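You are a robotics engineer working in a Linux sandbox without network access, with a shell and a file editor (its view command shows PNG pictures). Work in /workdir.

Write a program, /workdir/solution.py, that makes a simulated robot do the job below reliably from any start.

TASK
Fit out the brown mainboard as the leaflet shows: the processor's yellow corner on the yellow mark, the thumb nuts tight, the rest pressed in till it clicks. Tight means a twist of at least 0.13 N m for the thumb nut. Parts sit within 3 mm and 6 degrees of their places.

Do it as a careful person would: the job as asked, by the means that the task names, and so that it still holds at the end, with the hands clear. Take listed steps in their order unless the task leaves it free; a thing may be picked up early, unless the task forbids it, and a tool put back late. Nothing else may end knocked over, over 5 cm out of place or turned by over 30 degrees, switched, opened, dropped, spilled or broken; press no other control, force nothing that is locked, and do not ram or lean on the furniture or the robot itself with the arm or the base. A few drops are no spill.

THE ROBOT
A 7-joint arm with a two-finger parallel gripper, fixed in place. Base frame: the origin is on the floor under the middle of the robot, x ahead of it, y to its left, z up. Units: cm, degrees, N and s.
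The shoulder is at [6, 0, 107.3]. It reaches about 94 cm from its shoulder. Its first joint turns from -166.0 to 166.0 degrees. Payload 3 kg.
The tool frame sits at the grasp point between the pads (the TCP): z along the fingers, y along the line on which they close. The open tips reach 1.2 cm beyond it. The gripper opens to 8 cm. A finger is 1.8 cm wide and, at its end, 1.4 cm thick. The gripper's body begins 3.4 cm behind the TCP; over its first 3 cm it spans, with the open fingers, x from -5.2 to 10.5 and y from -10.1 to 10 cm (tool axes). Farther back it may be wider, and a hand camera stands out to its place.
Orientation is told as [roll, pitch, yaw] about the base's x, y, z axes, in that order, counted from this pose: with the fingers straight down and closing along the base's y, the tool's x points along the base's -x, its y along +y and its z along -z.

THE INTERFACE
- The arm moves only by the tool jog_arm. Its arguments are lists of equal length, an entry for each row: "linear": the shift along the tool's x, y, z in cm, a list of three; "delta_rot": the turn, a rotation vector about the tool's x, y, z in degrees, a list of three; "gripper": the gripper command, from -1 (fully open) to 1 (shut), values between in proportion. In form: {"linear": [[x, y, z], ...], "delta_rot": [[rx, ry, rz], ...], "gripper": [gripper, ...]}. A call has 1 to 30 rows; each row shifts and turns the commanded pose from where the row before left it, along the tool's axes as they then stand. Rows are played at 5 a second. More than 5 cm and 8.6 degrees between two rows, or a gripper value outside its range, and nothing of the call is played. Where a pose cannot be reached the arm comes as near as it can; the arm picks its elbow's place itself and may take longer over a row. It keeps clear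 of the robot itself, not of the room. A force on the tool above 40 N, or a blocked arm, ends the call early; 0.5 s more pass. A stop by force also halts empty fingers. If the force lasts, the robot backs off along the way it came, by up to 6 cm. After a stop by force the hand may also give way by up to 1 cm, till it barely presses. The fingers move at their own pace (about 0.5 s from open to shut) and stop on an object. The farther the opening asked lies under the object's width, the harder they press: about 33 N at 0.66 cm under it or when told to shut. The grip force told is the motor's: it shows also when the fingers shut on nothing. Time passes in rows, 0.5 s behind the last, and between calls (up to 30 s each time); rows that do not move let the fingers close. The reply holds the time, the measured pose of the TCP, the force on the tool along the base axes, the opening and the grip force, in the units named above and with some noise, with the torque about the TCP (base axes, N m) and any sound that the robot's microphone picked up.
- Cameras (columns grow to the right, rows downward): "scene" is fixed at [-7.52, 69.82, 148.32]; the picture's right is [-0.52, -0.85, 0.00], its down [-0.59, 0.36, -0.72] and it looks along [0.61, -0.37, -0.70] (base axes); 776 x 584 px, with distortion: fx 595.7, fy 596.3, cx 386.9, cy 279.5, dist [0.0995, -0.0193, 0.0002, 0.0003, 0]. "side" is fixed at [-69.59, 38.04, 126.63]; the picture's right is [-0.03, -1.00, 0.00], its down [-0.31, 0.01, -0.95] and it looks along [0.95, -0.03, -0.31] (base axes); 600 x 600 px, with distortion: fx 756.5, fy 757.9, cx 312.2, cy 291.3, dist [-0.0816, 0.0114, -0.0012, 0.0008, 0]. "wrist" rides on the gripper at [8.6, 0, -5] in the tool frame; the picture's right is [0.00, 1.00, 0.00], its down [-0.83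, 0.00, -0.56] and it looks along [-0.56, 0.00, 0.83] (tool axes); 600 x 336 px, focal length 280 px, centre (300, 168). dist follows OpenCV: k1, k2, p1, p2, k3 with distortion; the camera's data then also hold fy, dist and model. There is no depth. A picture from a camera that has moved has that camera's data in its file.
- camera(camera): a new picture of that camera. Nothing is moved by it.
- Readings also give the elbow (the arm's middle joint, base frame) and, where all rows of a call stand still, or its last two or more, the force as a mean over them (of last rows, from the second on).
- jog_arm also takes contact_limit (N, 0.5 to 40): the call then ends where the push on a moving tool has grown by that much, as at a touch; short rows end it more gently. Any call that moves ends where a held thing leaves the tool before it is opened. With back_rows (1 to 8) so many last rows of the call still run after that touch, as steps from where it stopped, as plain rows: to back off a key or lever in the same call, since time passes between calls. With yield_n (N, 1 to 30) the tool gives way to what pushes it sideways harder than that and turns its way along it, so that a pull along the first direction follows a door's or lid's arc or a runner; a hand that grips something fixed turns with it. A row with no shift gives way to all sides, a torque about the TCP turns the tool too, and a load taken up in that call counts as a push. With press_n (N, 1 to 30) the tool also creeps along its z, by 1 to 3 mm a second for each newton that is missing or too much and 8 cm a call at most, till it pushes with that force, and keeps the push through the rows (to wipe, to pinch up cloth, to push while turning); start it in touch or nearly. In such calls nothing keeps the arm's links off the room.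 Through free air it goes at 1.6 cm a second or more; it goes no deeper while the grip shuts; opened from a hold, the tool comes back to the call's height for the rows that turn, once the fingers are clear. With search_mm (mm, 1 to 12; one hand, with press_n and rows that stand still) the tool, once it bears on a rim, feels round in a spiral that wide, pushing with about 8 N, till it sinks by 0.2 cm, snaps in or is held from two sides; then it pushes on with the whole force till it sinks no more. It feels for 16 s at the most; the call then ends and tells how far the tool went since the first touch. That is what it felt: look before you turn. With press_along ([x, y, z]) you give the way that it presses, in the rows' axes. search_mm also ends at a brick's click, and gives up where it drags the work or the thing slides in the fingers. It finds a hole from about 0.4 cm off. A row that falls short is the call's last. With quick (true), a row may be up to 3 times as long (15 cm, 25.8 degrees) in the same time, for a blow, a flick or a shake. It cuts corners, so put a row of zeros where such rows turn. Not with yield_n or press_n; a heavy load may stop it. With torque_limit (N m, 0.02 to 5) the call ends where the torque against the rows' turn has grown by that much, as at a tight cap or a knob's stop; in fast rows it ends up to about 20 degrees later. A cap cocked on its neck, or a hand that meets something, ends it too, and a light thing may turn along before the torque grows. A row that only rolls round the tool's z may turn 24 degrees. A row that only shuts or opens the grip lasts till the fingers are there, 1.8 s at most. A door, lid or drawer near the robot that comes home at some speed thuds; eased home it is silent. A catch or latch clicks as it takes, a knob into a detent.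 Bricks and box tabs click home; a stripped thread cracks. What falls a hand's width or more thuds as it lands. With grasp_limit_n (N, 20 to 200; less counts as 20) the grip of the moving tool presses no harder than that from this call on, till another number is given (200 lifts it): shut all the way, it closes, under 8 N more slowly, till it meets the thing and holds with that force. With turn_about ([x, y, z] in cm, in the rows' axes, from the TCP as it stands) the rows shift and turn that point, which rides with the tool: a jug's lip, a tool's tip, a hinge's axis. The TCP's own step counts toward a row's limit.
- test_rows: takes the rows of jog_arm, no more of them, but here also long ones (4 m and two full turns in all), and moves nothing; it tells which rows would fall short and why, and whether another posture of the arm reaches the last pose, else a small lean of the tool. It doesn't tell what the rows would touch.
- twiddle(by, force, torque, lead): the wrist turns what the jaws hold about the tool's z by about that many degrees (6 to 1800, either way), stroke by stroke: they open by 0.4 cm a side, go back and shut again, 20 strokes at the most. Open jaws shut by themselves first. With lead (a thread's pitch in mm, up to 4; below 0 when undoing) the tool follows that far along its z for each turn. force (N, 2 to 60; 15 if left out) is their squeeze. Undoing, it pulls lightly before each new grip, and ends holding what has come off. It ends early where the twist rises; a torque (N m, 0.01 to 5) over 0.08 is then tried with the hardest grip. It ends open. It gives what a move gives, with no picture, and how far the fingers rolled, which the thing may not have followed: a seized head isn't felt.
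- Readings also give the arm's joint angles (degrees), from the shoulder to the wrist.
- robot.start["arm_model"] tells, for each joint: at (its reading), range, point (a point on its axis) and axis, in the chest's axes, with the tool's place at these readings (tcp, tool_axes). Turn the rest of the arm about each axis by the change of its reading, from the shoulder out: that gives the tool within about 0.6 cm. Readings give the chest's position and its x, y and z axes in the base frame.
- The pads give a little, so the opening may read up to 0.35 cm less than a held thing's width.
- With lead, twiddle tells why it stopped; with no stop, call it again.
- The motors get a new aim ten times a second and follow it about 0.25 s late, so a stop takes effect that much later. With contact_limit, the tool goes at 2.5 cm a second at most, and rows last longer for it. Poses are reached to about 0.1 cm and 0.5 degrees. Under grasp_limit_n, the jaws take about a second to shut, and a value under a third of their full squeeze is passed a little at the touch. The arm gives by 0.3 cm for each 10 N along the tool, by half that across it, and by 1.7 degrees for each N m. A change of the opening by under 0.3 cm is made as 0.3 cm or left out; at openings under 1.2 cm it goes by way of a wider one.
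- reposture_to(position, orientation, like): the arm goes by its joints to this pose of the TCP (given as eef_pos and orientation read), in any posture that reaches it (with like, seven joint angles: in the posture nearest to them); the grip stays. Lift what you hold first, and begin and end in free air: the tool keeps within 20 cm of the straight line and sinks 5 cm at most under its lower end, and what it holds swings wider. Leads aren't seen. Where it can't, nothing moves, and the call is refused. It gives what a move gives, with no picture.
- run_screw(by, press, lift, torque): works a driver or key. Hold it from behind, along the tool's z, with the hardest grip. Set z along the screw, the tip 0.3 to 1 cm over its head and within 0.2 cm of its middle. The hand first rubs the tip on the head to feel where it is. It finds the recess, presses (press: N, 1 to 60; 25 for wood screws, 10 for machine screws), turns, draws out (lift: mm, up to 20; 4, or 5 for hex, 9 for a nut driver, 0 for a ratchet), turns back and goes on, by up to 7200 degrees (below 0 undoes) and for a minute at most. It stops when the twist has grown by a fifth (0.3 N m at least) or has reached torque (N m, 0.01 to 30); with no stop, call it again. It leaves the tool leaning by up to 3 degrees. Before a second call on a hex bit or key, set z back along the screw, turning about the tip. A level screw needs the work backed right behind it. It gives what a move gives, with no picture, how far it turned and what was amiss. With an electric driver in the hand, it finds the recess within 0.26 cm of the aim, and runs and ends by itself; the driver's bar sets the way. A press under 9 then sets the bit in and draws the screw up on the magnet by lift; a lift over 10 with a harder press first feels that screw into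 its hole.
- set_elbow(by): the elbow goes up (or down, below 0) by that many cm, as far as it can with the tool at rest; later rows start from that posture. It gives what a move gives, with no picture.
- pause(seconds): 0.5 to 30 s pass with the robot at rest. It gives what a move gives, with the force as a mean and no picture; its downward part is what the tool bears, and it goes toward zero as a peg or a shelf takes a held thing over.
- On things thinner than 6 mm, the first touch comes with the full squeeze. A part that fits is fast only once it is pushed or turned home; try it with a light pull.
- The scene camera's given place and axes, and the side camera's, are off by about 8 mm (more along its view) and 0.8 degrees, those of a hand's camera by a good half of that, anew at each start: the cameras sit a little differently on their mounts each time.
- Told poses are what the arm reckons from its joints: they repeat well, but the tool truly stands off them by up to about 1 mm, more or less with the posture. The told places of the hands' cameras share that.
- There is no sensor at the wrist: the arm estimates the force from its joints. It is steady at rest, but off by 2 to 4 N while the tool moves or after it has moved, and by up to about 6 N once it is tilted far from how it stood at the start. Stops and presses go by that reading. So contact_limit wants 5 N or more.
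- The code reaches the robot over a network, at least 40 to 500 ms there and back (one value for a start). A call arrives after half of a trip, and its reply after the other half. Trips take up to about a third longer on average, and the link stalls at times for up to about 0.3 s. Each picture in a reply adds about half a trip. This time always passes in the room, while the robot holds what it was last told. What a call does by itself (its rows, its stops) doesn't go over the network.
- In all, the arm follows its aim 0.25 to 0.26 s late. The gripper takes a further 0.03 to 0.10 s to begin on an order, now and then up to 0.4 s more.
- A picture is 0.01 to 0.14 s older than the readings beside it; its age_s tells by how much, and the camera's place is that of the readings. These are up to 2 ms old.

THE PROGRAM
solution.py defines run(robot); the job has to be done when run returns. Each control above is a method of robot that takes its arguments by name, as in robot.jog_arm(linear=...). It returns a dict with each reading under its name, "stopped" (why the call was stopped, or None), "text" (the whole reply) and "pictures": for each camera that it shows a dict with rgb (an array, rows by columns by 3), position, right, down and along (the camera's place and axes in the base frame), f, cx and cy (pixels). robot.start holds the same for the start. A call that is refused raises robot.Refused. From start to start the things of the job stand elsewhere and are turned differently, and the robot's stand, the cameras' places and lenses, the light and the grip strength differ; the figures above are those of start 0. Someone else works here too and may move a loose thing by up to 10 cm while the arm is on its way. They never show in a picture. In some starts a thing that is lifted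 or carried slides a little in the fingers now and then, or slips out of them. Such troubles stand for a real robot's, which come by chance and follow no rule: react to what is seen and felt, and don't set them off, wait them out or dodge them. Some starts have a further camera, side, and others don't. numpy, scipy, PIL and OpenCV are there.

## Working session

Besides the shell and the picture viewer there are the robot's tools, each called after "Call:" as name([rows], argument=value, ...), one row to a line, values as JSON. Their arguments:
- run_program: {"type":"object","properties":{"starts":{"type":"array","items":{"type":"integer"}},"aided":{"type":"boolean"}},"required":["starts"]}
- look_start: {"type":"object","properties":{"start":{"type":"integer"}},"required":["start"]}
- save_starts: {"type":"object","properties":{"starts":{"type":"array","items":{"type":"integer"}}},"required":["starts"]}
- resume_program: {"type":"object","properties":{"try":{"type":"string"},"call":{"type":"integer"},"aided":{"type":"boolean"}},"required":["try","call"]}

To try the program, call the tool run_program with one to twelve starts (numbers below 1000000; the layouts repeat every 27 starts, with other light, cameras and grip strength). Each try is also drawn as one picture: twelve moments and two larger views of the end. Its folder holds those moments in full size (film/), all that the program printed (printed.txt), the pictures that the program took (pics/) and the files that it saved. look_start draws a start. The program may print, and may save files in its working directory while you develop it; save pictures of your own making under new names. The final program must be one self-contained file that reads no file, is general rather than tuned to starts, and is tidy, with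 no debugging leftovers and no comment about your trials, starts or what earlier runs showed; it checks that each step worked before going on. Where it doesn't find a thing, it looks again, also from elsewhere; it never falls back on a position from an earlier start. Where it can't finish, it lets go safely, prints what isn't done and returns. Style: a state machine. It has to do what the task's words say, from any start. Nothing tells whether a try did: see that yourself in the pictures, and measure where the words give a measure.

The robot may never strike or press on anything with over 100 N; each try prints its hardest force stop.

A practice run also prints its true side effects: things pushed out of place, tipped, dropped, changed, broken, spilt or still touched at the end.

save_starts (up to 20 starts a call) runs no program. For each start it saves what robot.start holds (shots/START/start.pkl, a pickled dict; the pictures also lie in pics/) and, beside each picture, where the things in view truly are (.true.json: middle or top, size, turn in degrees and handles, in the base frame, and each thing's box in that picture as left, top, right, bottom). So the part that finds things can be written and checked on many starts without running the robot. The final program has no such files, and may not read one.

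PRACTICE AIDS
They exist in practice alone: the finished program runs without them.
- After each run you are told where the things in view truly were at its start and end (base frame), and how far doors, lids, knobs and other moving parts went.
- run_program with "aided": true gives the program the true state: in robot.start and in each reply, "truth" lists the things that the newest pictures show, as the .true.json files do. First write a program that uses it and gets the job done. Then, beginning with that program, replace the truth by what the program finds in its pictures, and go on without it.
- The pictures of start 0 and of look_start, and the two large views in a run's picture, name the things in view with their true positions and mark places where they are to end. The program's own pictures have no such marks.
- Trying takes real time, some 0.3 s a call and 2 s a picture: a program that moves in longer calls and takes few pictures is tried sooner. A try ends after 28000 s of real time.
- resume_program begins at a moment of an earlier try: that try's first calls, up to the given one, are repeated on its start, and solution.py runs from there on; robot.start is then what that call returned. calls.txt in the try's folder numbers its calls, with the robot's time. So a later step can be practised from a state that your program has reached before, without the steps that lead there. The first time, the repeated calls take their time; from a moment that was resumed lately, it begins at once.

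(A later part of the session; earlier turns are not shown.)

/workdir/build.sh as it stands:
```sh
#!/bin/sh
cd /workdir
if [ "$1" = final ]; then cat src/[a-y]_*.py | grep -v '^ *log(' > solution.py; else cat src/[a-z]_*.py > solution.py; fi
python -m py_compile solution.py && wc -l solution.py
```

```bash
cd /workdir; grep -v "==" runs/052_start115/log.txt | cut -c1-210
```

```text
140 t334 #1 sight [sup 0.82 col 0.22 m 1.52 flat  at [-42.8   4.6  -2.5] up [ 0.  0. -1.]] blue drive
144 t346 #2 sight [sup 0.76 col 0.21 m 1.65 flat  at [-42.8   4.6  -2.5] up [ 0.  0. -1.]] blue drive
144 t346  plan blue drive NONE
144 t346  plan blue drive NONE
144 t346  plan network card cost 10.7 skew (0, 0) w 1.6 at [-0.79  1.84  0.22] lean 0 yaw 80 -> spot [-35.    3.   -0.8] lean 0 yaw 60
146 t378 #3 hover [sup 0.02 col -0.52 m 0.07 flat UNSURE at [-38.9  -9.9  -0.9] up [-1.  0.  0.]] d [ 0.06 -0.03 -0.  ]r[0.  0.  0.5]
153 t397 #4 sight [sup 0.73 col 0.44 m 1.97 flat  at [-32.  -11.   -0.9] up [-1.  0.  0.]] network card
157 t409 #5 sight [sup 0.77 col 0.36 m 2.08 flat  at [-32.  -11.   -0.9] up [-1.  0.  0.]] network card
157 t409  plan blue drive NONE
157 t409  plan blue drive NONE
157 t409  plan network card cost 10.7 skew (0, 0) w 1.6 at [-0.79  1.84  0.22] lean 0 yaw 87 -> spot [-35.    3.   -0.8] lean 0 yaw 60
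159 t441 #6 hover [sup 0.86 col 0.30 m 1.86 flat  at [-32.  -11.   -0.9] up [-1.  0.  0.]] d [0.01 0.01 0.01]r[-0.  -0.1 -0.1]
159 t441  hover2 [sup 0.80 col 0.35 m 2.16 flat  at [-32.  -11.   -0.9] up [-1.  0.  0.]] d [-0.    0.01  0.  ]r[-0.  -0.1 -0.1]
163 t454  shut 1.52 1.60 [ 0.35 -0.07 -0.4 ] [-0.01  0.01 -0.03]r[-0.2 -0.2 -0.2]
164 t457  lifted [-0.03 -0.04  0.06]r[ 0. -0. -0.] [-0.64 -0.07 -0.6 ] 1.52
166 t459 #7 in hand [sup 0.71 n 98 at [-34.88   2.99   0.75]] d [ 0.05 -0.    0.02]r[-0.1 -0.1  0.1] 1.52
171 t468  lowered [0.06 0.03 0.  ]r[-0.1  0.   0.1] [ 0.35 -1.34  0.8 ] False
174 t471  plan blue drive NONE
174 t471  plan blue drive NONE
174 t471  plan blue drive NONE
174 t471  drag (array([[  0.97,  -0.26,   0.  , -42.86], |        [ -0.26,  -0.97,   0.  ,   4.52], |        [  0.  ,   0.  ,  -1.  ,  -0.75], |        [  0.  ,   0.  ,   0.  ,   1.  ]]), array([-3.03, -1.75,  
181 t512  pressed [-0.14 -0.05 -0.06]r[ 0.2 -0.3  0.1] [-0.85  0.57  8.1 ]
182 t516  dragged [-3.02 -1.6   0.05] [3.67 1.14 8.2 ] None
191 t536 #8 sight [sup 0.84 col 0.15 m 1.51 flat  at [-45.9   2.9  -2.5] up [-0.  0. -1.]] blue drive
195 t548 #9 sight [sup 0.93 col 0.21 m 1.83 flat  at [-45.9   2.9  -2.5] up [-0.  0. -1.]] blue drive
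195 t548  plan blue drive cost 27.8 skew (0, 0) w 2.2 at [ 0.   -0.3  -1.34] lean 30 yaw -8 -> spot [-39.   -5.    2.4] lean 60 yaw 120
197 t569 #10 hover [sup 0.83 col 0.35 m 1.32 flat  at [-45.9   3.   -2.5] up [-0. -0. -1.]] d [0.02 0.06 0.05]r[ 0.3 -0.1 -0.1]
197 t569  hover2 [sup 0.90 col 0.22 m 1.78 flat  at [-45.9   2.9  -2.5] up [-0.  0. -1.]] d [0.01 0.   0.05]r[ 0.1 -0.  -0.1]
201 t582  shut 2.15 2.20 [-2.12  1.69 -1.8 ] [-0.03  0.05  0.06]r[-0.2  0.1 -0. ]
202 t585  lifted [-0.   -0.   -0.09]r[0. 0. 0.] [ 0.99  0.42 -1.3 ] 2.15
204 t591 #11 in hand [sup 0.78 n 99 at [-39.14  -5.03   3.82]] d [-0.06 -0.01 -0.08]r[-0.1  0.   0. ] 2.15
209 t599  lowered [ 0.07 -0.02 -0.05]r[-0.2  0.1 -0.1] [ 0.57 -1.55  1.6 ] False
212 t603  plan blue drive cost 13.9 skew (0, 0) w 2.2 at [0.   1.55 1.12] lean 45 yaw 120 -> spot [-35.  -9.  -1.] lean 45 yaw 90
214 t633 #12 hover [sup 0.97 col 0.60 m 2.09 flat  at [-39.1  -5.    2.3] up [-0.  1. -0.]] d [-0.03 -0.06 -0.15]r[-0.1 -0.1  0.3]
214 t633  hover2 [sup 0.88 col 0.52 m 2.11 flat  at [-39.   -4.9   2.2] up [-0.  1. -0.]] d [ 0.04  0.01 -0.15]r[-0.3  0.2 -1.7]
218 t643  shut 2.14 2.20 [-0.5   1.06 -1.6 ] [ 0.04 -0.02 -0.04]r[-0.1 -0.1  0.1]
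219 t646  lifted [-0.08  0.02 -0.06]r[0.1 0.1 0. ] [-1.06  1.91 -0.  ] 2.14
221 t650 #13 in hand [sup 0.86 n 51 at [-34.96  -8.98   0.5 ]] d [ 0.03 -0.    0.09]r[ 0. -0.  0.] 2.14
226 t658  lowered [0.01 0.03 0.09]r[ 0.1 -0.1  0. ] [ 2.48 -4.88  1.5 ] False
229 t662  plan blue drive cost 2.2 skew (0, 0) w 7.2 at [-0.   -0.36  1.18] lean 0 yaw -180 -> seat [-2.4  3.   0.6] lean 0 yaw 90
231 t668 #14 hover [sup 0.91 col 0.60 m 2.05 flat  at [-35.   -9.1  -1.1] up [ 0. -0.  1.]] d [ 0.04 -0.06 -0.08]r[ 0.   0.  -0.4]
231 t668  hover2 [sup 0.91 col 0.65 m 2.32 flat  at [-35.1  -9.   -1. ] up [ 0. -0.  1.]] d [ 0.01 -0.01 -0.03]r[ 0.1 -0.2 -0.1]
235 t678  shut 7.11 7.22 [-2.26  0.56 -0.6 ] [-0.   -0.01  0.02]r[ 0.2 -0.2  0.2]
236 t681  lifted [ 0.01 -0.   -0.02]r[ 0.  0. -0.] [-0.21 -0.92 -0.4 ] 7.11
238 t686 #15 in hand [sup 0.87 n 207 at [-2.39  3.06  2.44]] d [-0.05  0.02 -0.01]r[ 0.   0.1 -0. ] 7.11
238 t686 #16 board [sup 0.74 n 462 at [ 0.06  0.04 -0.01]] d [ 0.06  0.04 -0.01]r[-0. -0.  0.] 0.74 0.74
242 t693  lowered [-0.01 -0.01  0.2 ]r[-0.2 -0.2  0.2] [-3.53 -1.98 -2.  ] False
249 t702  pushed [-0.11 -0.   -0.11]r[ 0.4 -0.3  0.1] [-0.07 -5.72 19.  ] True
```

```bash
cd /workdir && cp -r src src_v53 && ./build.sh final && awk 'length>120' solution.py; grep -n "log(" solution.py | grep -v "np.log"; python -m pyflakes solution.py 2>&1 | head; cp solution.py final_v53.py
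```

```text
2332 solution.py
python3.13: No module named pyflakes
```

Call:
run_program(starts=[116,117,118,119,120,121,122,123,124,125,126,127])

```text
start 116: the program ran to its end; ended at 938 s after 418 calls; force stops 1, the hardest at 40 N; side effects: none; picture: runs/053_start116/film.png
truly, at the start (base frame, cm): processor middle [53.0, 15.6, 74.4], turned -45.0 degrees; finned cooler middle [62.2, 19.8, 75.0], turned -45.0 degrees; thumb nut middle [66.8, 5.5, 75.3], turned -150.0 degrees; thumb nut middle [68.2, 30.5, 75.3], turned -93.0 degrees; thumb nut middle [57.3, 5.2, 75.3], turned -20.0 degrees; thumb nut middle [65.2, -2.7, 75.3], turned 23.0 degrees; orange fan middle [72.3, 13.1, 74.1], turned 134.0 degrees; memory stick middle [74.1, 21.1, 75.2], turned -45.0 degrees; memory stick middle [76.9, 23.9, 75.2], turned -45.0 degrees; graphics card middle [33.3, 49.9, 76.8], turned -45.0 degrees; network card middle [16.7, 57.4, 74.1], turned -36.0 degrees; blue drive middle [12.9, 51.5, 74.0], turned -58.0 degrees; square heat sink middle [32.1, 63.4, 74.1], turned 157.0 degrees; narrow heat sink middle [27.6, 69.9, 74.4], turned -19.0 degrees; coin cell middle [23.7, 44.2, 74.4], turned -45.0 degrees
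truly, at the end (base frame, cm): processor middle [52.1, 32.9, 75.5], turned -46.0 degrees; finned cooler middle [52.2, 33.0, 77.3], turned -46.0 degrees; thumb nut middle [52.2, 38.4, 78.1], turned -135.0 degrees; thumb nut middle [52.1, 27.4, 78.1], turned -104.0 degrees; thumb nut middle [57.6, 32.9, 78.1], turned 25.0 degrees; thumb nut middle [46.6, 33.0, 78.1], turned -5.0 degrees; orange fan middle [52.2, 33.0, 79.0], turned 134.0 degrees; memory stick middle [44.1, 26.1, 76.8], turned -45.0 degrees; memory stick middle [45.9, 27.9, 76.8], turned -45.0 degrees; graphics card middle [44.9, 41.6, 78.4], turned -45.0 degrees; network card middle [44.4, 48.4, 77.8], turned -46.0 degrees; blue drive middle [47.5, 38.8, 75.6], turned -46.0 degrees; square heat sink middle [35.8, 36.2, 75.7], turned 134.0 degrees; narrow heat sink middle [56.3, 28.6, 76.0], turned -46.0 degrees; coin cell middle [38.4, 32.6, 75.9], turned -46.0 degrees; brown mainboard middle [47.1, 34.9, 75.7], turned -46.0 degrees
The board is fitted out.

start 117: the program ran to its end; ended at 748 s after 251 calls; force stops 0; side effects: none; picture: runs/053_start117/film.png
truly, at the start (base frame, cm): processor middle [56.6, 19.1, 74.4], turned -45.0 degrees; finned cooler middle [65.8, 23.3, 75.0], turned -45.0 degrees; thumb nut middle [52.4, 16.5, 75.3], turned -47.0 degrees; thumb nut middle [61.0, 9.7, 75.3], turned 23.0 degrees; thumb nut middle [67.5, 31.9, 75.3], turned 141.0 degrees; thumb nut middle [81.2, 13.1, 75.3], turned 82.0 degrees; orange fan middle [71.3, 14.6, 74.1], turned 55.0 degrees; memory stick middle [77.6, 24.6, 75.2], turned -45.0 degrees; memory stick middle [80.5, 27.4, 75.2], turned -45.0 degrees; graphics card middle [36.8, 53.5, 76.8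], turned -45.0 degrees; network card middle [41.2, 65.5, 74.1], turned -12.0 degrees; blue drive middle [23.6, 61.0, 74.0], turned -126.0 degrees; square heat sink middle [24.5, 51.9, 74.1], turned 103.0 degrees; narrow heat sink middle [16.5, 58.8, 74.4], turned 172.0 degrees; coin cell middle [27.2, 47.7, 74.4], turned -45.0 degrees; brown mainboard middle [50.6, 38.5, 75.7], turned -45.0 degrees
truly, at the end (base frame, cm): processor middle [55.7, 36.5, 75.5], turned -45.0 degrees; finned cooler middle [65.8, 23.3, 75.0], turned -45.0 degrees; thumb nut middle [52.5, 16.5, 75.3], turned -47.0 degrees; thumb nut middle [61.1, 9.7, 75.3], turned 23.0 degrees; thumb nut middle [67.6, 31.9, 75.3], turned 141.0 degrees; thumb nut middle [81.3, 13.1, 75.3], turned 82.0 degrees; orange fan middle [71.4, 14.6, 74.1], turned 55.0 degrees; memory stick middle [77.7, 24.6, 75.2], turned -45.0 degrees; memory stick middle [80.5, 27.4, 75.2], turned -45.0 degrees; graphics card middle [24.7, 58.3, 80.7], turned 75.0 degrees; network card middle [41.3, 65.5, 74.1], turned -13.0 degrees; blue drive middle [51.1, 42.3, 75.6], turned -45.0 degrees; square heat sink middle [39.3, 39.6, 75.7], turned 135.0 degrees; narrow heat sink middle [60.0, 32.3, 76.0], turned 135.0 degrees; coin cell middle [33.3, 43.1, 74.4], turned -43.0 degrees; brown mainboard middle [50.7, 38.5, 75.7], turned -45.0 degrees
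Not done: coin cell, finned cooler, thumb nut, thumb nut, thumb nut, thumb nut, orange fan, memory stick, memory stick, graphics card, network card

start 118: the program ran to its end; ended at 1258 s after 524 calls; force stops 1, the hardest at 40 N; side effects: none; picture: runs/053_start118/film.png
truly, at the start (base frame, cm): processor middle [42.4, 33.3, 74.4], turned -45.0 degrees; finned cooler middle [51.6, 37.5, 75.0], turned -45.0 degrees; thumb nut middle [61.1, 49.8, 75.3], turned -82.0 degrees; thumb nut middle [64.5, 47.1, 75.3], turned -143.0 degrees; thumb nut middle [56.0, 46.4, 75.3], turned 51.0 degrees; thumb nut middle [65.9, 29.2, 75.3], turned 63.0 degrees; orange fan middle [56.9, 28.4, 74.1], turned -128.0 degrees; memory stick middle [63.5, 38.8, 75.2], turned -45.0 degrees; memory stick middle [66.3, 41.6, 75.2], turned -45.0 degrees; graphics card middle [22.7, 67.6, 76.8], turned -45.0 degrees; network card middle [5.9, 77.5, 74.1], turned -54.0 degrees; blue drive middle [16.2, 75.7, 74.0], turned -131.0 degrees; square heat sink middle [7.1, 68.2, 74.1], turned -148.0 degrees; narrow heat sink middle [12.9, 70.4, 74.4], turned 62.0 degrees; coin cell middle [13.1, 61.9, 74.4], turned -45.0 degrees; brown mainboard middle [36.4, 52.7, 75.7], turned -45.0 degrees
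truly, at the end (base frame, cm): processor middle [41.5, 50.6, 75.5], turned -45.0 degrees; finned cooler middle [41.6, 50.6, 77.3], turned -46.0 degrees; thumb nut middle [41.5, 45.1, 78.1], turned -89.0 degrees; thumb nut middle [41.6, 56.1, 78.1], turned -118.0 degrees; thumb nut middle [36.0, 50.7, 78.1], turned 79.0 degrees; thumb nut middle [47.0, 50.6, 78.1], turned 100.0 degrees; orange fan middle [41.6, 50.6, 79.0], turned -45.0 degrees; memory stick middle [33.5, 43.8, 76.8], turned -45.0 degrees; memory stick middle [35.3, 45.6, 76.9], turned -45.0 degrees; graphics card middle [34.3, 59.3, 78.4], turned -45.0 degrees; network card middle [33.8, 66.1, 77.8], turned -44.0 degrees; blue drive middle [36.9, 56.4, 75.6], turned -45.0 degrees; square heat sink middle [25.1, 53.9, 75.7], turned 135.0 degrees; narrow heat sink middle [45.7, 46.3, 76.0], turned -45.0 degrees; coin cell middle [27.8, 50.3, 75.9], turned -45.0 degrees; brown mainboard middle [36.5, 52.6, 75.7], turned -45.0 degrees
The board is fitted out.

start 119: the program ran to its end; ended at 1043 s after 468 calls; force stops 0; side effects: none; picture: runs/053_start119/film.png
truly, at the start (base frame, cm): processor middle [56.6, 19.1, 74.4], turned -45.0 degrees; finned cooler middle [65.8, 23.4, 75.0], turned -45.0 degrees; thumb nut middle [80.2, 17.8, 75.3], turned 111.0 degrees; thumb nut middle [63.8, 11.2, 75.3], turned -45.0 degrees; thumb nut middle [76.9, 20.5, 75.3], turned -151.0 degrees; thumb nut middle [67.5, 2.9, 75.3], turned 144.0 degrees; orange fan middle [74.1, 13.3, 74.1], turned 111.0 degrees; memory stick middle [77.6, 24.6, 75.2], turned -45.0 degrees; memory stick middle [80.5, 27.5, 75.2], turned -45.0 degrees; graphics card middle [36.8, 53.5,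 76.8], turned -45.0 degrees; network card middle [29.1, 76.9, 73.8], turned -45.0 degrees; blue drive middle [19.3, 64.9, 74.0], turned -90.0 degrees; square heat sink middle [23.2, 54.9, 74.1], turned 128.0 degrees; narrow heat sink middle [27.6, 60.0, 74.4], turned 6.0 degrees; coin cell middle [27.2, 47.7, 74.4], turned -45.0 degrees
truly, at the end (base frame, cm): processor middle [55.6, 36.4, 75.5], turned -46.0 degrees; finned cooler middle [55.7, 36.3, 77.3], turned -46.0 degrees; thumb nut middle [55.6, 30.9, 78.1], turned 109.0 degrees; thumb nut middle [50.2, 36.4, 78.1], turned -78.0 degrees; thumb nut middle [55.7, 41.9, 78.1], turned -146.0 degrees; thumb nut middle [61.2, 36.3, 78.1], turned 109.0 degrees; orange fan middle [55.7, 36.3, 79.0], turned 135.0 degrees; memory stick middle [47.6, 29.6, 76.8], turned -46.0 degrees; memory stick middle [49.4, 31.4, 76.8], turned -46.0 degrees; graphics card middle [48.5, 45.1, 78.4], turned -46.0 degrees; network card middle [48.0, 51.9, 77.8], turned -45.0 degrees; blue drive middle [51.1, 42.2, 75.6], turned -45.0 degrees; square heat sink middle [39.3, 39.7, 75.7], turned 134.0 degrees; narrow heat sink middle [59.9, 32.1, 76.0], turned -46.0 degrees; coin cell middle [42.0, 36.1, 75.9], turned -46.0 degrees; mainboard leaflet middle [66.9, 60.9, 85.7], turned -45.0 degrees
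The board is fitted out.

start 120: the program ran to its end; ended at 1167 s after 473 calls; force stops 0; side effects: none; picture: runs/053_start120/film.png
truly, at the start (base frame, cm): processor middle [60.1, 8.5, 74.4], turned -45.0 degrees; finned cooler middle [69.3, 12.7, 75.0], turned -45.0 degrees; thumb nut middle [80.3, 10.7, 75.3], turned 120.0 degrees; thumb nut middle [67.8, 2.6, 75.3], turned -157.0 degrees; thumb nut middle [66.5, -5.7, 75.3], turned 111.0 degrees; thumb nut middle [86.1, 4.0, 75.3], turned -114.0 degrees; orange fan middle [77.8, 4.2, 74.1], turned -45.0 degrees; memory stick middle [81.2, 14.0, 75.2], turned -45.0 degrees; memory stick middle [84.0, 16.8, 75.2], turned -45.0 degrees; graphics card middle [43.7, 48.0, 75.5], turned 135.0 degrees; network card middle [45.4, 55.6, 74.1], turned 172.0 degrees; blue drive middle [32.9, 59.5, 74.0], turned -153.0 degrees; square heat sink middle [24.8, 51.3, 74.1], turned -141.0 degrees; narrow heat sink middle [23.4, 38.4, 74.4], turned -38.0 degrees; coin cell middle [30.8, 37.1, 74.4], turned -45.0 degrees; brown mainboard middle [54.1, 27.9, 75.7], turned -45.0 degrees
truly, at the end (base frame, cm): processor middle [59.1, 25.8, 75.5], turned -45.0 degrees; finned cooler middle [59.2, 25.7, 77.3], turned -46.0 degrees; thumb nut middle [59.1, 20.2, 78.1], turned 103.0 degrees; thumb nut middle [64.7, 25.7, 78.1], turned 170.0 degrees; thumb nut middle [53.7, 25.8, 78.1], turned 94.0 degrees; thumb nut middle [59.2, 31.3, 78.1], turned -80.0 degrees; orange fan middle [59.2, 25.7, 79.0], turned -46.0 degrees; memory stick middle [51.1, 19.0, 76.8], turned -45.0 degrees; memory stick middle [52.9, 20.7, 76.8], turned -45.0 degrees; graphics card middle [52.0, 34.4, 78.4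], turned -45.0 degrees; network card middle [51.5, 41.2, 77.8], turned -45.0 degrees; blue drive middle [54.6, 31.6, 75.6], turned -45.0 degrees; square heat sink middle [42.8, 29.0, 75.7], turned -46.0 degrees; narrow heat sink middle [63.4, 21.5, 76.0], turned -46.0 degrees; coin cell middle [45.5, 25.4, 75.9], turned -45.0 degrees; brown mainboard middle [54.1, 27.8, 75.7], turned -45.0 degrees
The board is fitted out.

start 121: the program ran to its end; ended at 1225 s after 514 calls; force stops 1, the hardest at 40 N; side effects: none; picture: runs/053_start121/film.png
truly, at the start (base frame, cm): processor middle [56.6, 26.2, 74.4], turned -45.0 degrees; finned cooler middle [65.7, 30.4, 75.0], turned -45.0 degrees; thumb nut middle [57.8, 21.4, 75.3], turned -42.0 degrees; thumb nut middle [61.6, 15.8, 75.3], turned -99.0 degrees; thumb nut middle [61.8, 23.2, 75.3], turned 69.0 degrees; thumb nut middle [71.9, 12.3, 75.3], turned -4.0 degrees; orange fan middle [74.2, 21.9, 74.1], turned -45.0 degrees; memory stick middle [77.6, 31.7, 75.2], turned -45.0 degrees; memory stick middle [80.5, 34.5, 75.2], turned -45.0 degrees; graphics card middle [36.8, 60.6, 76.8], turned -45.0 degrees; network card middle [34.9, 68.0, 74.7], turned 120.0 degrees; blue drive middle [20.8, 57.1, 74.0], turned -80.0 degrees; square heat sink middle [27.8, 62.6, 74.1], turned 41.0 degrees; narrow heat sink middle [24.0, 67.3, 74.4], turned -108.0 degrees; coin cell middle [27.2, 54.8, 74.4], turned -45.0 degrees; laptop battery middle [82.7, -0.7, 72.8], turned -44.0 degrees
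truly, at the end (base frame, cm): processor middle [55.6, 43.5, 75.5], turned -45.0 degrees; finned cooler middle [55.6, 43.5, 77.3], turned -45.0 degrees; thumb nut middle [50.1, 43.5, 78.1], turned -89.0 degrees; thumb nut middle [61.2, 43.5, 78.1], turned -135.0 degrees; thumb nut middle [55.6, 38.0, 78.1], turned 64.0 degrees; thumb nut middle [55.7, 49.0, 78.1], turned 5.0 degrees; orange fan middle [55.6, 43.5, 79.0], turned -45.0 degrees; memory stick middle [49.4, 38.4, 76.8], turned -45.0 degrees; memory stick middle [47.6, 36.7, 76.8], turned -45.0 degrees; graphics card middle [48.4, 52.2, 78.4], turned -45.0 degrees; network card middle [47.9, 59.0, 77.8], turned -46.0 degrees; blue drive middle [51.0, 49.3, 75.6], turned -45.0 degrees; square heat sink middle [39.3, 46.7, 75.7], turned 135.0 degrees; narrow heat sink middle [59.9, 39.2, 76.0], turned 135.0 degrees; coin cell middle [41.9, 43.2, 75.9], turned -45.0 degrees; brown mainboard middle [50.6, 45.5, 75.7], turned -45.0 degrees
The board is fitted out.

start 122: the program ran to its end; ended at 1069 s after 462 calls; force stops 2, the hardest at 40 N; side effects: none; picture: runs/053_start122/film.png
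truly, at the start (base frame, cm): processor middle [56.6, 12.0, 74.4], turned -45.0 degrees; finned cooler middle [65.8, 16.3, 75.0], turned -45.0 degrees; thumb nut middle [51.5, 10.5, 75.3], turned -29.0 degrees; thumb nut middle [74.5, 12.9, 75.3], turned -155.0 degrees; thumb nut middle [58.3, 6.1, 75.3], turned 119.0 degrees; thumb nut middle [53.0, 6.4, 73.9], turned -114.0 degrees; orange fan middle [70.6, 6.9, 74.1], turned 84.0 degrees; memory stick middle [77.6, 17.5, 75.2], turned -45.0 degrees; memory stick middle [80.5, 20.4, 75.2], turned -45.0 degrees; graphics card middle [36.8, 46.4, 76.8], turned -45.0 degrees; network card middle [18.2, 48.4, 74.1], turned -85.0 degrees; blue drive middle [34.2, 65.8, 74.0], turned 67.0 degrees; square heat sink middle [18.6, 57.2, 74.1], turned 134.0 degrees; narrow heat sink middle [30.1, 60.2, 74.4], turned 97.0 degrees; coin cell middle [27.2, 40.7, 74.4], turned -45.0 degrees; brown mainboard middle [50.6, 31.5, 75.7], turned -45.0 degrees
truly, at the end (base frame, cm): processor middle [55.6, 29.4, 75.5], turned -45.0 degrees; finned cooler middle [55.7, 29.4, 77.3], turned -45.0 degrees; thumb nut middle [61.1, 29.3, 78.1], turned -78.0 degrees; thumb nut middle [55.6, 23.9, 78.1], turned -153.0 degrees; thumb nut middle [55.6, 34.9, 78.1], turned 133.0 degrees; thumb nut middle [50.1, 29.4, 78.1], turned -155.0 degrees; orange fan middle [55.7, 29.4, 79.0], turned 45.0 degrees; memory stick middle [47.6, 22.6, 76.8], turned -45.0 degrees; memory stick middle [49.4, 24.3, 76.8], turned -45.0 degrees; graphics card middle [48.4, 38.0, 78.4], turned -45.0 degrees; network card middle [47.9, 44.8, 77.8], turned -45.0 degrees; blue drive middle [51.0, 35.2, 75.6], turned -45.0 degrees; square heat sink middle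 [39.2, 32.6, 75.7], turned 135.0 degrees; narrow heat sink middle [59.8, 25.1, 76.0], turned -45.0 degrees; coin cell middle [41.9, 29.0, 75.9], turned -45.0 degrees; mainboard leaflet middle [65.7, 54.4, 85.7], turned -45.0 degrees
The board is fitted out.

start 123: the program ran to its end; ended at 1201 s after 588 calls; force stops 2, the hardest at 42 N; side effects: none; picture: runs/053_start123/film.png
truly, at the start (base frame, cm): processor middle [60.1, 8.5, 74.4], turned -45.0 degrees; finned cooler middle [69.3, 12.8, 75.0], turned -45.0 degrees; thumb nut middle [75.1, -1.5, 75.3], turned 10.0 degrees; thumb nut middle [65.5, 4.2, 75.3], turned -163.0 degrees; thumb nut middle [71.9, 19.9, 75.3], turned -152.0 degrees; thumb nut middle [64.0, -3.2, 75.3], turned 49.0 degrees; orange fan middle [80.4, 4.1, 74.1], turned 169.0 degrees; memory stick middle [81.2, 14.0, 75.2], turned -45.0 degrees; memory stick middle [84.0, 16.9, 75.2], turned -45.0 degrees; graphics card middle [41.6, 45.1, 76.8], turned 128.0 degrees; network card middle [42.0, 53.6, 74.1], turned 58.0 degrees; blue drive middle [36.1, 63.0, 74.0], turned -132.0 degrees; square heat sink middle [28.1, 41.6, 74.1], turned 46.0 degrees; narrow heat sink middle [20.8, 46.4, 74.4], turned 87.0 degrees; coin cell middle [30.7, 37.1, 74.4], turned -45.0 degrees; brown mainboard middle [54.1, 28.0, 75.7], turned -45.0 degrees
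truly, at the end (base frame, cm): processor middle [59.3, 25.7, 75.5], turned -46.0 degrees; finned cooler middle [59.3, 25.8, 77.3], turned -46.0 degrees; thumb nut middle [59.4, 31.2, 78.1], turned 8.0 degrees; thumb nut middle [64.8, 25.6, 78.1], turned 161.0 degrees; thumb nut middle [59.2, 20.2, 78.1], turned -170.0 degrees; thumb nut middle [53.8, 25.8, 78.1], turned 20.0 degrees; orange fan middle [59.3, 25.8, 79.0], turned 134.0 degrees; memory stick middle [51.2, 19.0, 76.8], turned -46.0 degrees; memory stick middle [53.0, 20.7, 76.8], turned -46.0 degrees; graphics card middle [42.7, 38.4, 76.3], turned 38.0 degrees; network card middle [41.9, 53.5, 74.1], turned 58.0 degrees; blue drive middle [54.8, 31.6, 75.6], turned -46.0 degrees; square heat sink middle [43.0, 29.1, 75.7], turned -46.0 degrees; narrow heat sink middle [63.5, 21.4, 76.0], turned 134.0 degrees; coin cell middle [45.6, 25.5, 76.0], turned -46.0 degrees; brown mainboard middle [54.3, 27.8, 75.7], turned -46.0 degrees
Not done: graphics card, network card

start 124: the program ran to its end; ended at 989 s after 448 calls; force stops 2, the hardest at 40 N; side effects: none; picture: runs/053_start124/film.png
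truly, at the start (base frame, cm): processor middle [63.6, 12.0, 74.4], turned -45.0 degrees; finned cooler middle [72.8, 16.3, 75.0], turned -45.0 degrees; thumb nut middle [76.7, 22.6, 75.3], turned -154.0 degrees; thumb nut middle [76.2, -0.1, 75.3], turned -172.0 degrees; thumb nut middle [85.2, 13.3, 75.3], turned 172.0 degrees; thumb nut middle [77.5, -7.5, 73.9], turned -24.0 degrees; orange fan middle [81.8, 5.2, 74.1], turned -76.0 degrees; memory stick middle [84.7, 17.6, 75.2], turned -45.0 degrees; memory stick middle [87.5, 20.4, 75.2], turned -45.0 degrees; graphics card middle [43.9, 46.4, 76.8], turned -45.0 degrees; network card middle [36.5, 64.9, 74.1], turned 29.0 degrees; blue drive middle [42.0, 61.7, 74.0], turned 140.0 degrees; square heat sink middle [46.0, 56.1, 74.1], turned -134.0 degrees; narrow heat sink middle [29.1, 55.0, 74.4], turned -138.0 degrees; coin cell middle [34.3, 40.7, 74.4], turned -45.0 degrees; brown mainboard middle [57.6, 31.5, 75.7], turned -45.0 degrees
truly, at the end (base frame, cm): processor middle [62.7, 29.4, 75.5], turned -45.0 degrees; finned cooler middle [62.8, 29.4, 77.3], turned -45.0 degrees; thumb nut middle [62.7, 34.9, 78.1], turned -147.0 degrees; thumb nut middle [68.2, 29.4, 78.1], turned 172.0 degrees; thumb nut middle [62.7, 23.9, 78.1], turned -175.0 degrees; thumb nut middle [57.2, 29.4, 78.1], turned -47.0 degrees; orange fan middle [62.8, 29.4, 79.0], turned -45.0 degrees; memory stick middle [56.5, 24.4, 76.8], turned -45.0 degrees; memory stick middle [54.7, 22.6, 76.8], turned -45.0 degrees; graphics card middle [55.5, 38.1, 78.4], turned -45.0 degrees; network card middle [54.9, 44.9, 77.8], turned -45.0 degrees; blue drive middle [58.1, 35.2, 75.6], turned -46.0 degrees; square heat sink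 middle [46.3, 32.6, 75.7], turned -45.0 degrees; narrow heat sink middle [66.9, 25.2, 76.0], turned 135.0 degrees; coin cell middle [49.0, 29.1, 76.1], turned -45.0 degrees; brown mainboard middle [57.6, 31.4, 75.7], turned -45.0 degrees
The board is fitted out.

start 125: the program ran to its end; ended at 1365 s after 626 calls; force stops 0; side effects: none; picture: runs/053_start125/film.png
truly, at the start (base frame, cm): processor middle [63.6, 5.0, 74.4], turned -45.0 degrees; finned cooler middle [72.8, 9.2, 75.0], turned -45.0 degrees; thumb nut middle [68.2, 1.3, 75.3], turned -2.0 degrees; thumb nut middle [56.8, 4.5, 75.3], turned -14.0 degrees; thumb nut middle [53.2, 7.9, 75.3], turned -4.0 degrees; thumb nut middle [92.1, 2.2, 75.3], turned -99.0 degrees; orange fan middle [84.2, 1.5, 74.1], turned 58.0 degrees; memory stick middle [84.7, 10.5, 75.2], turned -45.0 degrees; memory stick middle [87.5, 13.3, 75.2], turned -45.0 degrees; graphics card middle [44.2, 41.4, 76.9], turned 102.0 degrees; network card middle [25.0, 46.2, 74.1], turned -125.0 degrees; blue drive middle [39.5, 55.9, 74.0], turned -74.0 degrees; square heat sink middle [30.3, 52.0, 74.1], turned 80.0 degrees; narrow heat sink middle [35.9, 62.3, 73.1], turned -150.0 degrees; coin cell middle [34.3, 33.6, 74.4], turned -45.0 degrees; brown mainboard middle [57.6, 24.4, 75.7], turned -45.0 degrees
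truly, at the end (base frame, cm): processor middle [62.7, 22.2, 75.5], turned -45.0 degrees; finned cooler middle [62.7, 22.3, 77.3], turned -46.0 degrees; thumb nut middle [62.6, 16.7, 78.1], turned -12.0 degrees; thumb nut middle [57.2, 22.3, 78.1], turned -61.0 degrees; thumb nut middle [68.2, 22.2, 78.1], turned -63.0 degrees; thumb nut middle [62.7, 27.7, 78.1], turned -39.0 degrees; orange fan middle [62.7, 22.3, 79.0], turned 44.0 degrees; memory stick middle [56.4, 17.2, 76.9], turned -45.0 degrees; memory stick middle [54.6, 15.4, 76.8], turned -45.0 degrees; graphics card middle [55.5, 30.9, 78.4], turned -45.0 degrees; network card middle [55.0, 37.7, 77.8], turned -45.0 degrees; blue drive middle [58.1, 28.1, 75.6], turned -45.0 degrees; square heat sink middle [46.3, 25.5, 75.7], turned 135.0 degrees; narrow heat sink middle [66.9, 17.9, 76.0], turned -46.0 degrees; coin cell middle [49.0, 21.9, 76.0], turned -46.0 degrees; mainboard leaflet middle [72.8, 47.4, 85.7], turned -45.0 degrees
The board is fitted out.

start 126: the program ran to its end; ended at 1085 s after 520 calls; force stops 2, the hardest at 40 N; side effects: none; picture: runs/053_start126/film.png
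truly, at the start (base frame, cm): processor middle [67.2, 8.5, 74.4], turned -45.0 degrees; finned cooler middle [76.4, 12.7, 75.0], turned -45.0 degrees; thumb nut middle [75.7, -4.2, 75.3], turned 85.0 degrees; thumb nut middle [81.0, 22.4, 75.3], turned -88.0 degrees; thumb nut middle [79.8, -1.0, 75.3], turned -144.0 degrees; thumb nut middle [89.4, -4.3, 73.5], turned -11.0 degrees; orange fan middle [86.2, 9.1, 74.1], turned 47.0 degrees; memory stick middle [88.2, 14.0, 75.2], turned -45.0 degrees; memory stick middle [91.1, 16.8, 75.2], turned -45.0 degrees; graphics card middle [47.4, 42.9, 76.8], turned -45.0 degrees; network card middle [43.9, 54.4, 74.1], turned -93.0 degrees; blue drive middle [30.3, 45.8, 74.0], turned 47.0 degrees; square heat sink middle [38.8, 44.5, 74.1], turned 140.0 degrees; narrow heat sink middle [31.5, 37.0, 74.4], turned 60.0 degrees; coin cell middle [37.8, 37.1, 74.4], turned -45.0 degrees; brown mainboard middle [61.2, 27.9, 75.7], turned -45.0 degrees
truly, at the end (base frame, cm): processor middle [66.1, 25.8, 75.5], turned -45.0 degrees; finned cooler middle [66.1, 25.8, 77.3], turned -45.0 degrees; thumb nut middle [60.6, 25.8, 78.1], turned 62.0 degrees; thumb nut middle [66.2, 31.3, 78.1], turned -110.0 degrees; thumb nut middle [66.1, 20.3, 78.1], turned -165.0 degrees; thumb nut middle [71.7, 25.8, 78.1], turned 116.0 degrees; orange fan middle [66.1, 25.8, 79.0], turned 45.0 degrees; memory stick middle [59.9, 20.7, 76.8], turned -45.0 degrees; memory stick middle [58.0, 18.8, 76.8], turned -45.0 degrees; graphics card middle [58.9, 34.4, 78.4], turned -45.0 degrees; network card middle [58.3, 41.2, 77.8], turned -45.0 degrees; blue drive middle [61.5, 31.6, 75.6], turned -45.0 degrees; square heat sink middle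 [49.7, 28.9, 75.7], turned -45.0 degrees; narrow heat sink middle [70.4, 21.5, 76.0], turned -45.0 degrees; coin cell middle [52.4, 25.4, 75.9], turned -45.0 degrees; mainboard leaflet middle [77.1, 52.0, 85.7], turned -46.0 degrees
The board is fitted out.

start 127: the program ran to its end; ended at 1110 s after 426 calls; force stops 0; side effects: none; picture: runs/053_start127/film.png
truly, at the start (base frame, cm): processor middle [60.1, 15.6, 74.4], turned -45.0 degrees; finned cooler middle [69.3, 19.8, 75.0], turned -45.0 degrees; thumb nut middle [72.3, 8.0, 75.3], turned 30.0 degrees; thumb nut middle [65.5, 6.8, 75.3], turned -111.0 degrees; thumb nut middle [68.4, 2.0, 75.3], turned 125.0 degrees; thumb nut middle [76.9, 1.9, 75.3], turned 37.0 degrees; orange fan middle [79.9, 11.9, 74.1], turned 65.0 degrees; memory stick middle [81.2, 21.1, 75.2], turned -45.0 degrees; memory stick middle [84.0, 23.9, 75.2], turned -45.0 degrees; graphics card middle [40.3, 50.0, 76.8], turned -45.0 degrees; network card middle [31.9, 48.9, 74.1], turned -22.0 degrees; blue drive middle [21.5, 52.4, 74.0], turned -136.0 degrees; square heat sink middle [29.5, 59.3, 74.1], turned -134.0 degrees; narrow heat sink middle [20.6, 47.9, 74.4], turned 31.0 degrees; coin cell middle [30.7, 44.2, 74.4], turned -45.0 degrees; brown mainboard middle [54.1, 35.0, 75.7], turned -45.0 degrees
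truly, at the end (base frame, cm): processor middle [59.1, 32.8, 75.5], turned -45.0 degrees; finned cooler middle [59.2, 32.8, 77.3], turned -46.0 degrees; thumb nut middle [59.2, 38.3, 78.1], turned 34.0 degrees; thumb nut middle [53.7, 32.8, 78.1], turned -140.0 degrees; thumb nut middle [64.7, 32.8, 78.1], turned 102.0 degrees; thumb nut middle [59.1, 27.3, 78.1], turned 49.0 degrees; orange fan middle [59.2, 32.8, 79.0], turned 44.0 degrees; memory stick middle [52.9, 27.7, 76.9], turned -45.0 degrees; memory stick middle [51.1, 26.0, 76.8], turned -45.0 degrees; graphics card middle [52.0, 41.5, 78.4], turned -45.0 degrees; network card middle [51.4, 48.3, 77.8], turned -45.0 degrees; blue drive middle [54.6, 38.6, 75.6], turned -45.0 degrees; square heat sink middle [42.8, 36.0, 75.7], turned -46.0 degrees; narrow heat sink middle [63.4, 28.5, 76.0], turned -45.0 degrees; coin cell middle [45.5, 32.5, 76.0], turned -45.0 degrees; mainboard leaflet middle [69.7, 59.0, 85.7], turned -47.0 degrees
The board is fitted out.
```

```bash
cd /workdir; cmp solution.py final_v53.py && echo same; ls runs/053_start117 runs/053_start123; echo; cat runs/053_start117/printed.txt; echo ----; cat runs/053_start123/printed.txt; ls runs/053_start117/pics | wc -l; ls runs/053_start123/pics | wc -l
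```

```text
same
runs/053_start117:
calls.txt
film
film.png
pics
printed.txt
solution.py

runs/053_start123:
calls.txt
film
film.png
pics
printed.txt
solution.py

Not done: coin cell, finned cooler, thumb nut, thumb nut, thumb nut, thumb nut, orange fan, memory stick, memory stick, graphics card, network card
----
Not done: graphics card, network card
120
166
```

```bash
cd /workdir; cat pv.py; cut -c1-220 runs/053_start117/calls.txt | head -150
```

```text
import sys,cv2,numpy as np
d=sys.argv[1]; ims=[]
for c in sys.argv[2:]:
    im=cv2.imread(f'runs/{d}/pics/{int(c):03d}_wrist.png'); im=(255*np.clip(im/220,0,1)**.75).astype(np.uint8); cv2.putText(im,c,(4,16),0,.55,(0,255,255),1,cv2.LINE_AA); ims.append(im)
while len(ims)%3: ims.append(ims[0]*0)
cv2.imwrite('view/m.jpg',np.vstack([np.hstack(ims[i:i+3]) for i in range(0,len(ims),3)]))
1 0.3 s camera
2 8.5 s jog_arm
3 8.9 s camera
4 13.7 s jog_arm
5 14.2 s camera
6 18.4 s jog_arm
7 18.8 s camera
8 24.0 s jog_arm
9 24.5 s camera
10 28.0 s jog_arm
11 28.5 s camera
12 32.6 s jog_arm
13 33.2 s camera
14 37.5 s jog_arm
15 38.1 s camera
16 54.3 s jog_arm
17 54.8 s camera
18 59.3 s jog_arm
19 59.8 s camera
20 64.2 s jog_arm
21 64.7 s camera
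22 69.2 s jog_arm
23 69.7 s camera
24 74.3 s jog_arm
25 74.8 s camera
26 79.3 s jog_arm
27 79.9 s camera
28 114.1 s jog_arm
29 114.6 s camera
30 119.9 s jog_arm
31 121.9 s jog_arm
32 123.6 s jog_arm
33 125.1 s jog_arm
34 126.9 s jog_arm
35 130.0 s jog_arm
36 133.0 s jog_arm
37 133.6 s camera
38 135.9 s jog_arm
39 137.3 s jog_arm
40 138.7 s jog_arm
41 140.3 s jog_arm
42 142.1 s jog_arm
43 144.3 s jog_arm
44 145.8 s jog_arm
45 148.4 s jog_arm
46 148.9 s camera
47 154.4 s jog_arm
48 154.9 s camera
49 161.0 s jog_arm
50 163.1 s jog_arm
51 164.7 s jog_arm
52 166.2 s jog_arm
53 167.9 s jog_arm
54 170.9 s jog_arm
55 174.6 s jog_arm
56 175.1 s camera
57 177.0 s jog_arm
58 178.5 s jog_arm
59 180.1 s jog_arm
60 181.6 s jog_arm
61 183.3 s jog_arm
62 184.8 s jog_arm
63 186.3 s jog_arm
64 187.7 s jog_arm
65 189.1 s jog_arm
66 190.5 s jog_arm
67 191.8 s jog_arm
68 193.4 s jog_arm
69 194.8 s jog_arm
70 196.2 s jog_arm
71 197.8 s jog_arm
72 199.6 s jog_arm
73 203.9 s jog_arm
74 204.4 s camera
75 207.3 s jog_arm
76 207.8 s camera
77 212.8 s jog_arm
78 213.2 s camera
79 220.5 s jog_arm
80 221.7 s jog_arm
81 222.2 s camera
82 227.2 s jog_arm
83 227.7 s camera
84 232.6 s jog_arm
85 233.1 s camera
86 239.9 s jog_arm
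87 240.4 s camera
88 248.1 s jog_arm
89 249.8 s jog_arm
90 251.3 s jog_arm
91 252.8 s jog_arm
92 255.9 s jog_arm
93 260.5 s jog_arm
94 261.0 s camera
95 263.0 s jog_arm
96 264.4 s jog_arm
97 266.0 s jog_arm
98 267.5 s jog_arm
99 269.4 s jog_arm
100 270.8 s jog_arm
101 272.4 s jog_arm
102 273.7 s jog_arm
103 275.1 s jog_arm
104 276.6 s jog_arm
105 278.0 s jog_arm
106 279.5 s jog_arm
107 281.6 s jog_arm
108 283.4 s jog_arm
109 288.8 s jog_arm
110 289.2 s camera
111 293.9 s jog_arm
112 296.0 s jog_arm
113 297.6 s jog_arm
114 299.2 s jog_arm
115 300.7 s jog_arm
116 303.7 s jog_arm
117 306.1 s jog_arm
118 306.6 s camera
119 308.8 s jog_arm
120 309.3 s camera
121 314.2 s jog_arm
122 314.7 s camera
123 322.0 s jog_arm
124 323.9 s jog_arm
125 324.5 s camera
126 329.7 s jog_arm
127 330.4 s camera
128 335.3 s jog_arm
129 335.8 s camera
130 341.9 s jog_arm
131 342.6 s camera
132 348.8 s jog_arm
133 350.5 s jog_arm
134 352.2 s jog_arm
135 353.9 s jog_arm
136 355.5 s jog_arm
137 356.9 s jog_arm
138 359.4 s jog_arm
139 359.9 s camera
140 364.7 s jog_arm
141 365.3 s camera
142 372.6 s jog_arm
143 374.4 s jog_arm
144 374.9 s camera
145 380.4 s jog_arm
146 381.0 s camera
147 385.9 s jog_arm
148 386.3 s camera
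149 399.4 s jog_arm
150 399.9 s camera
```

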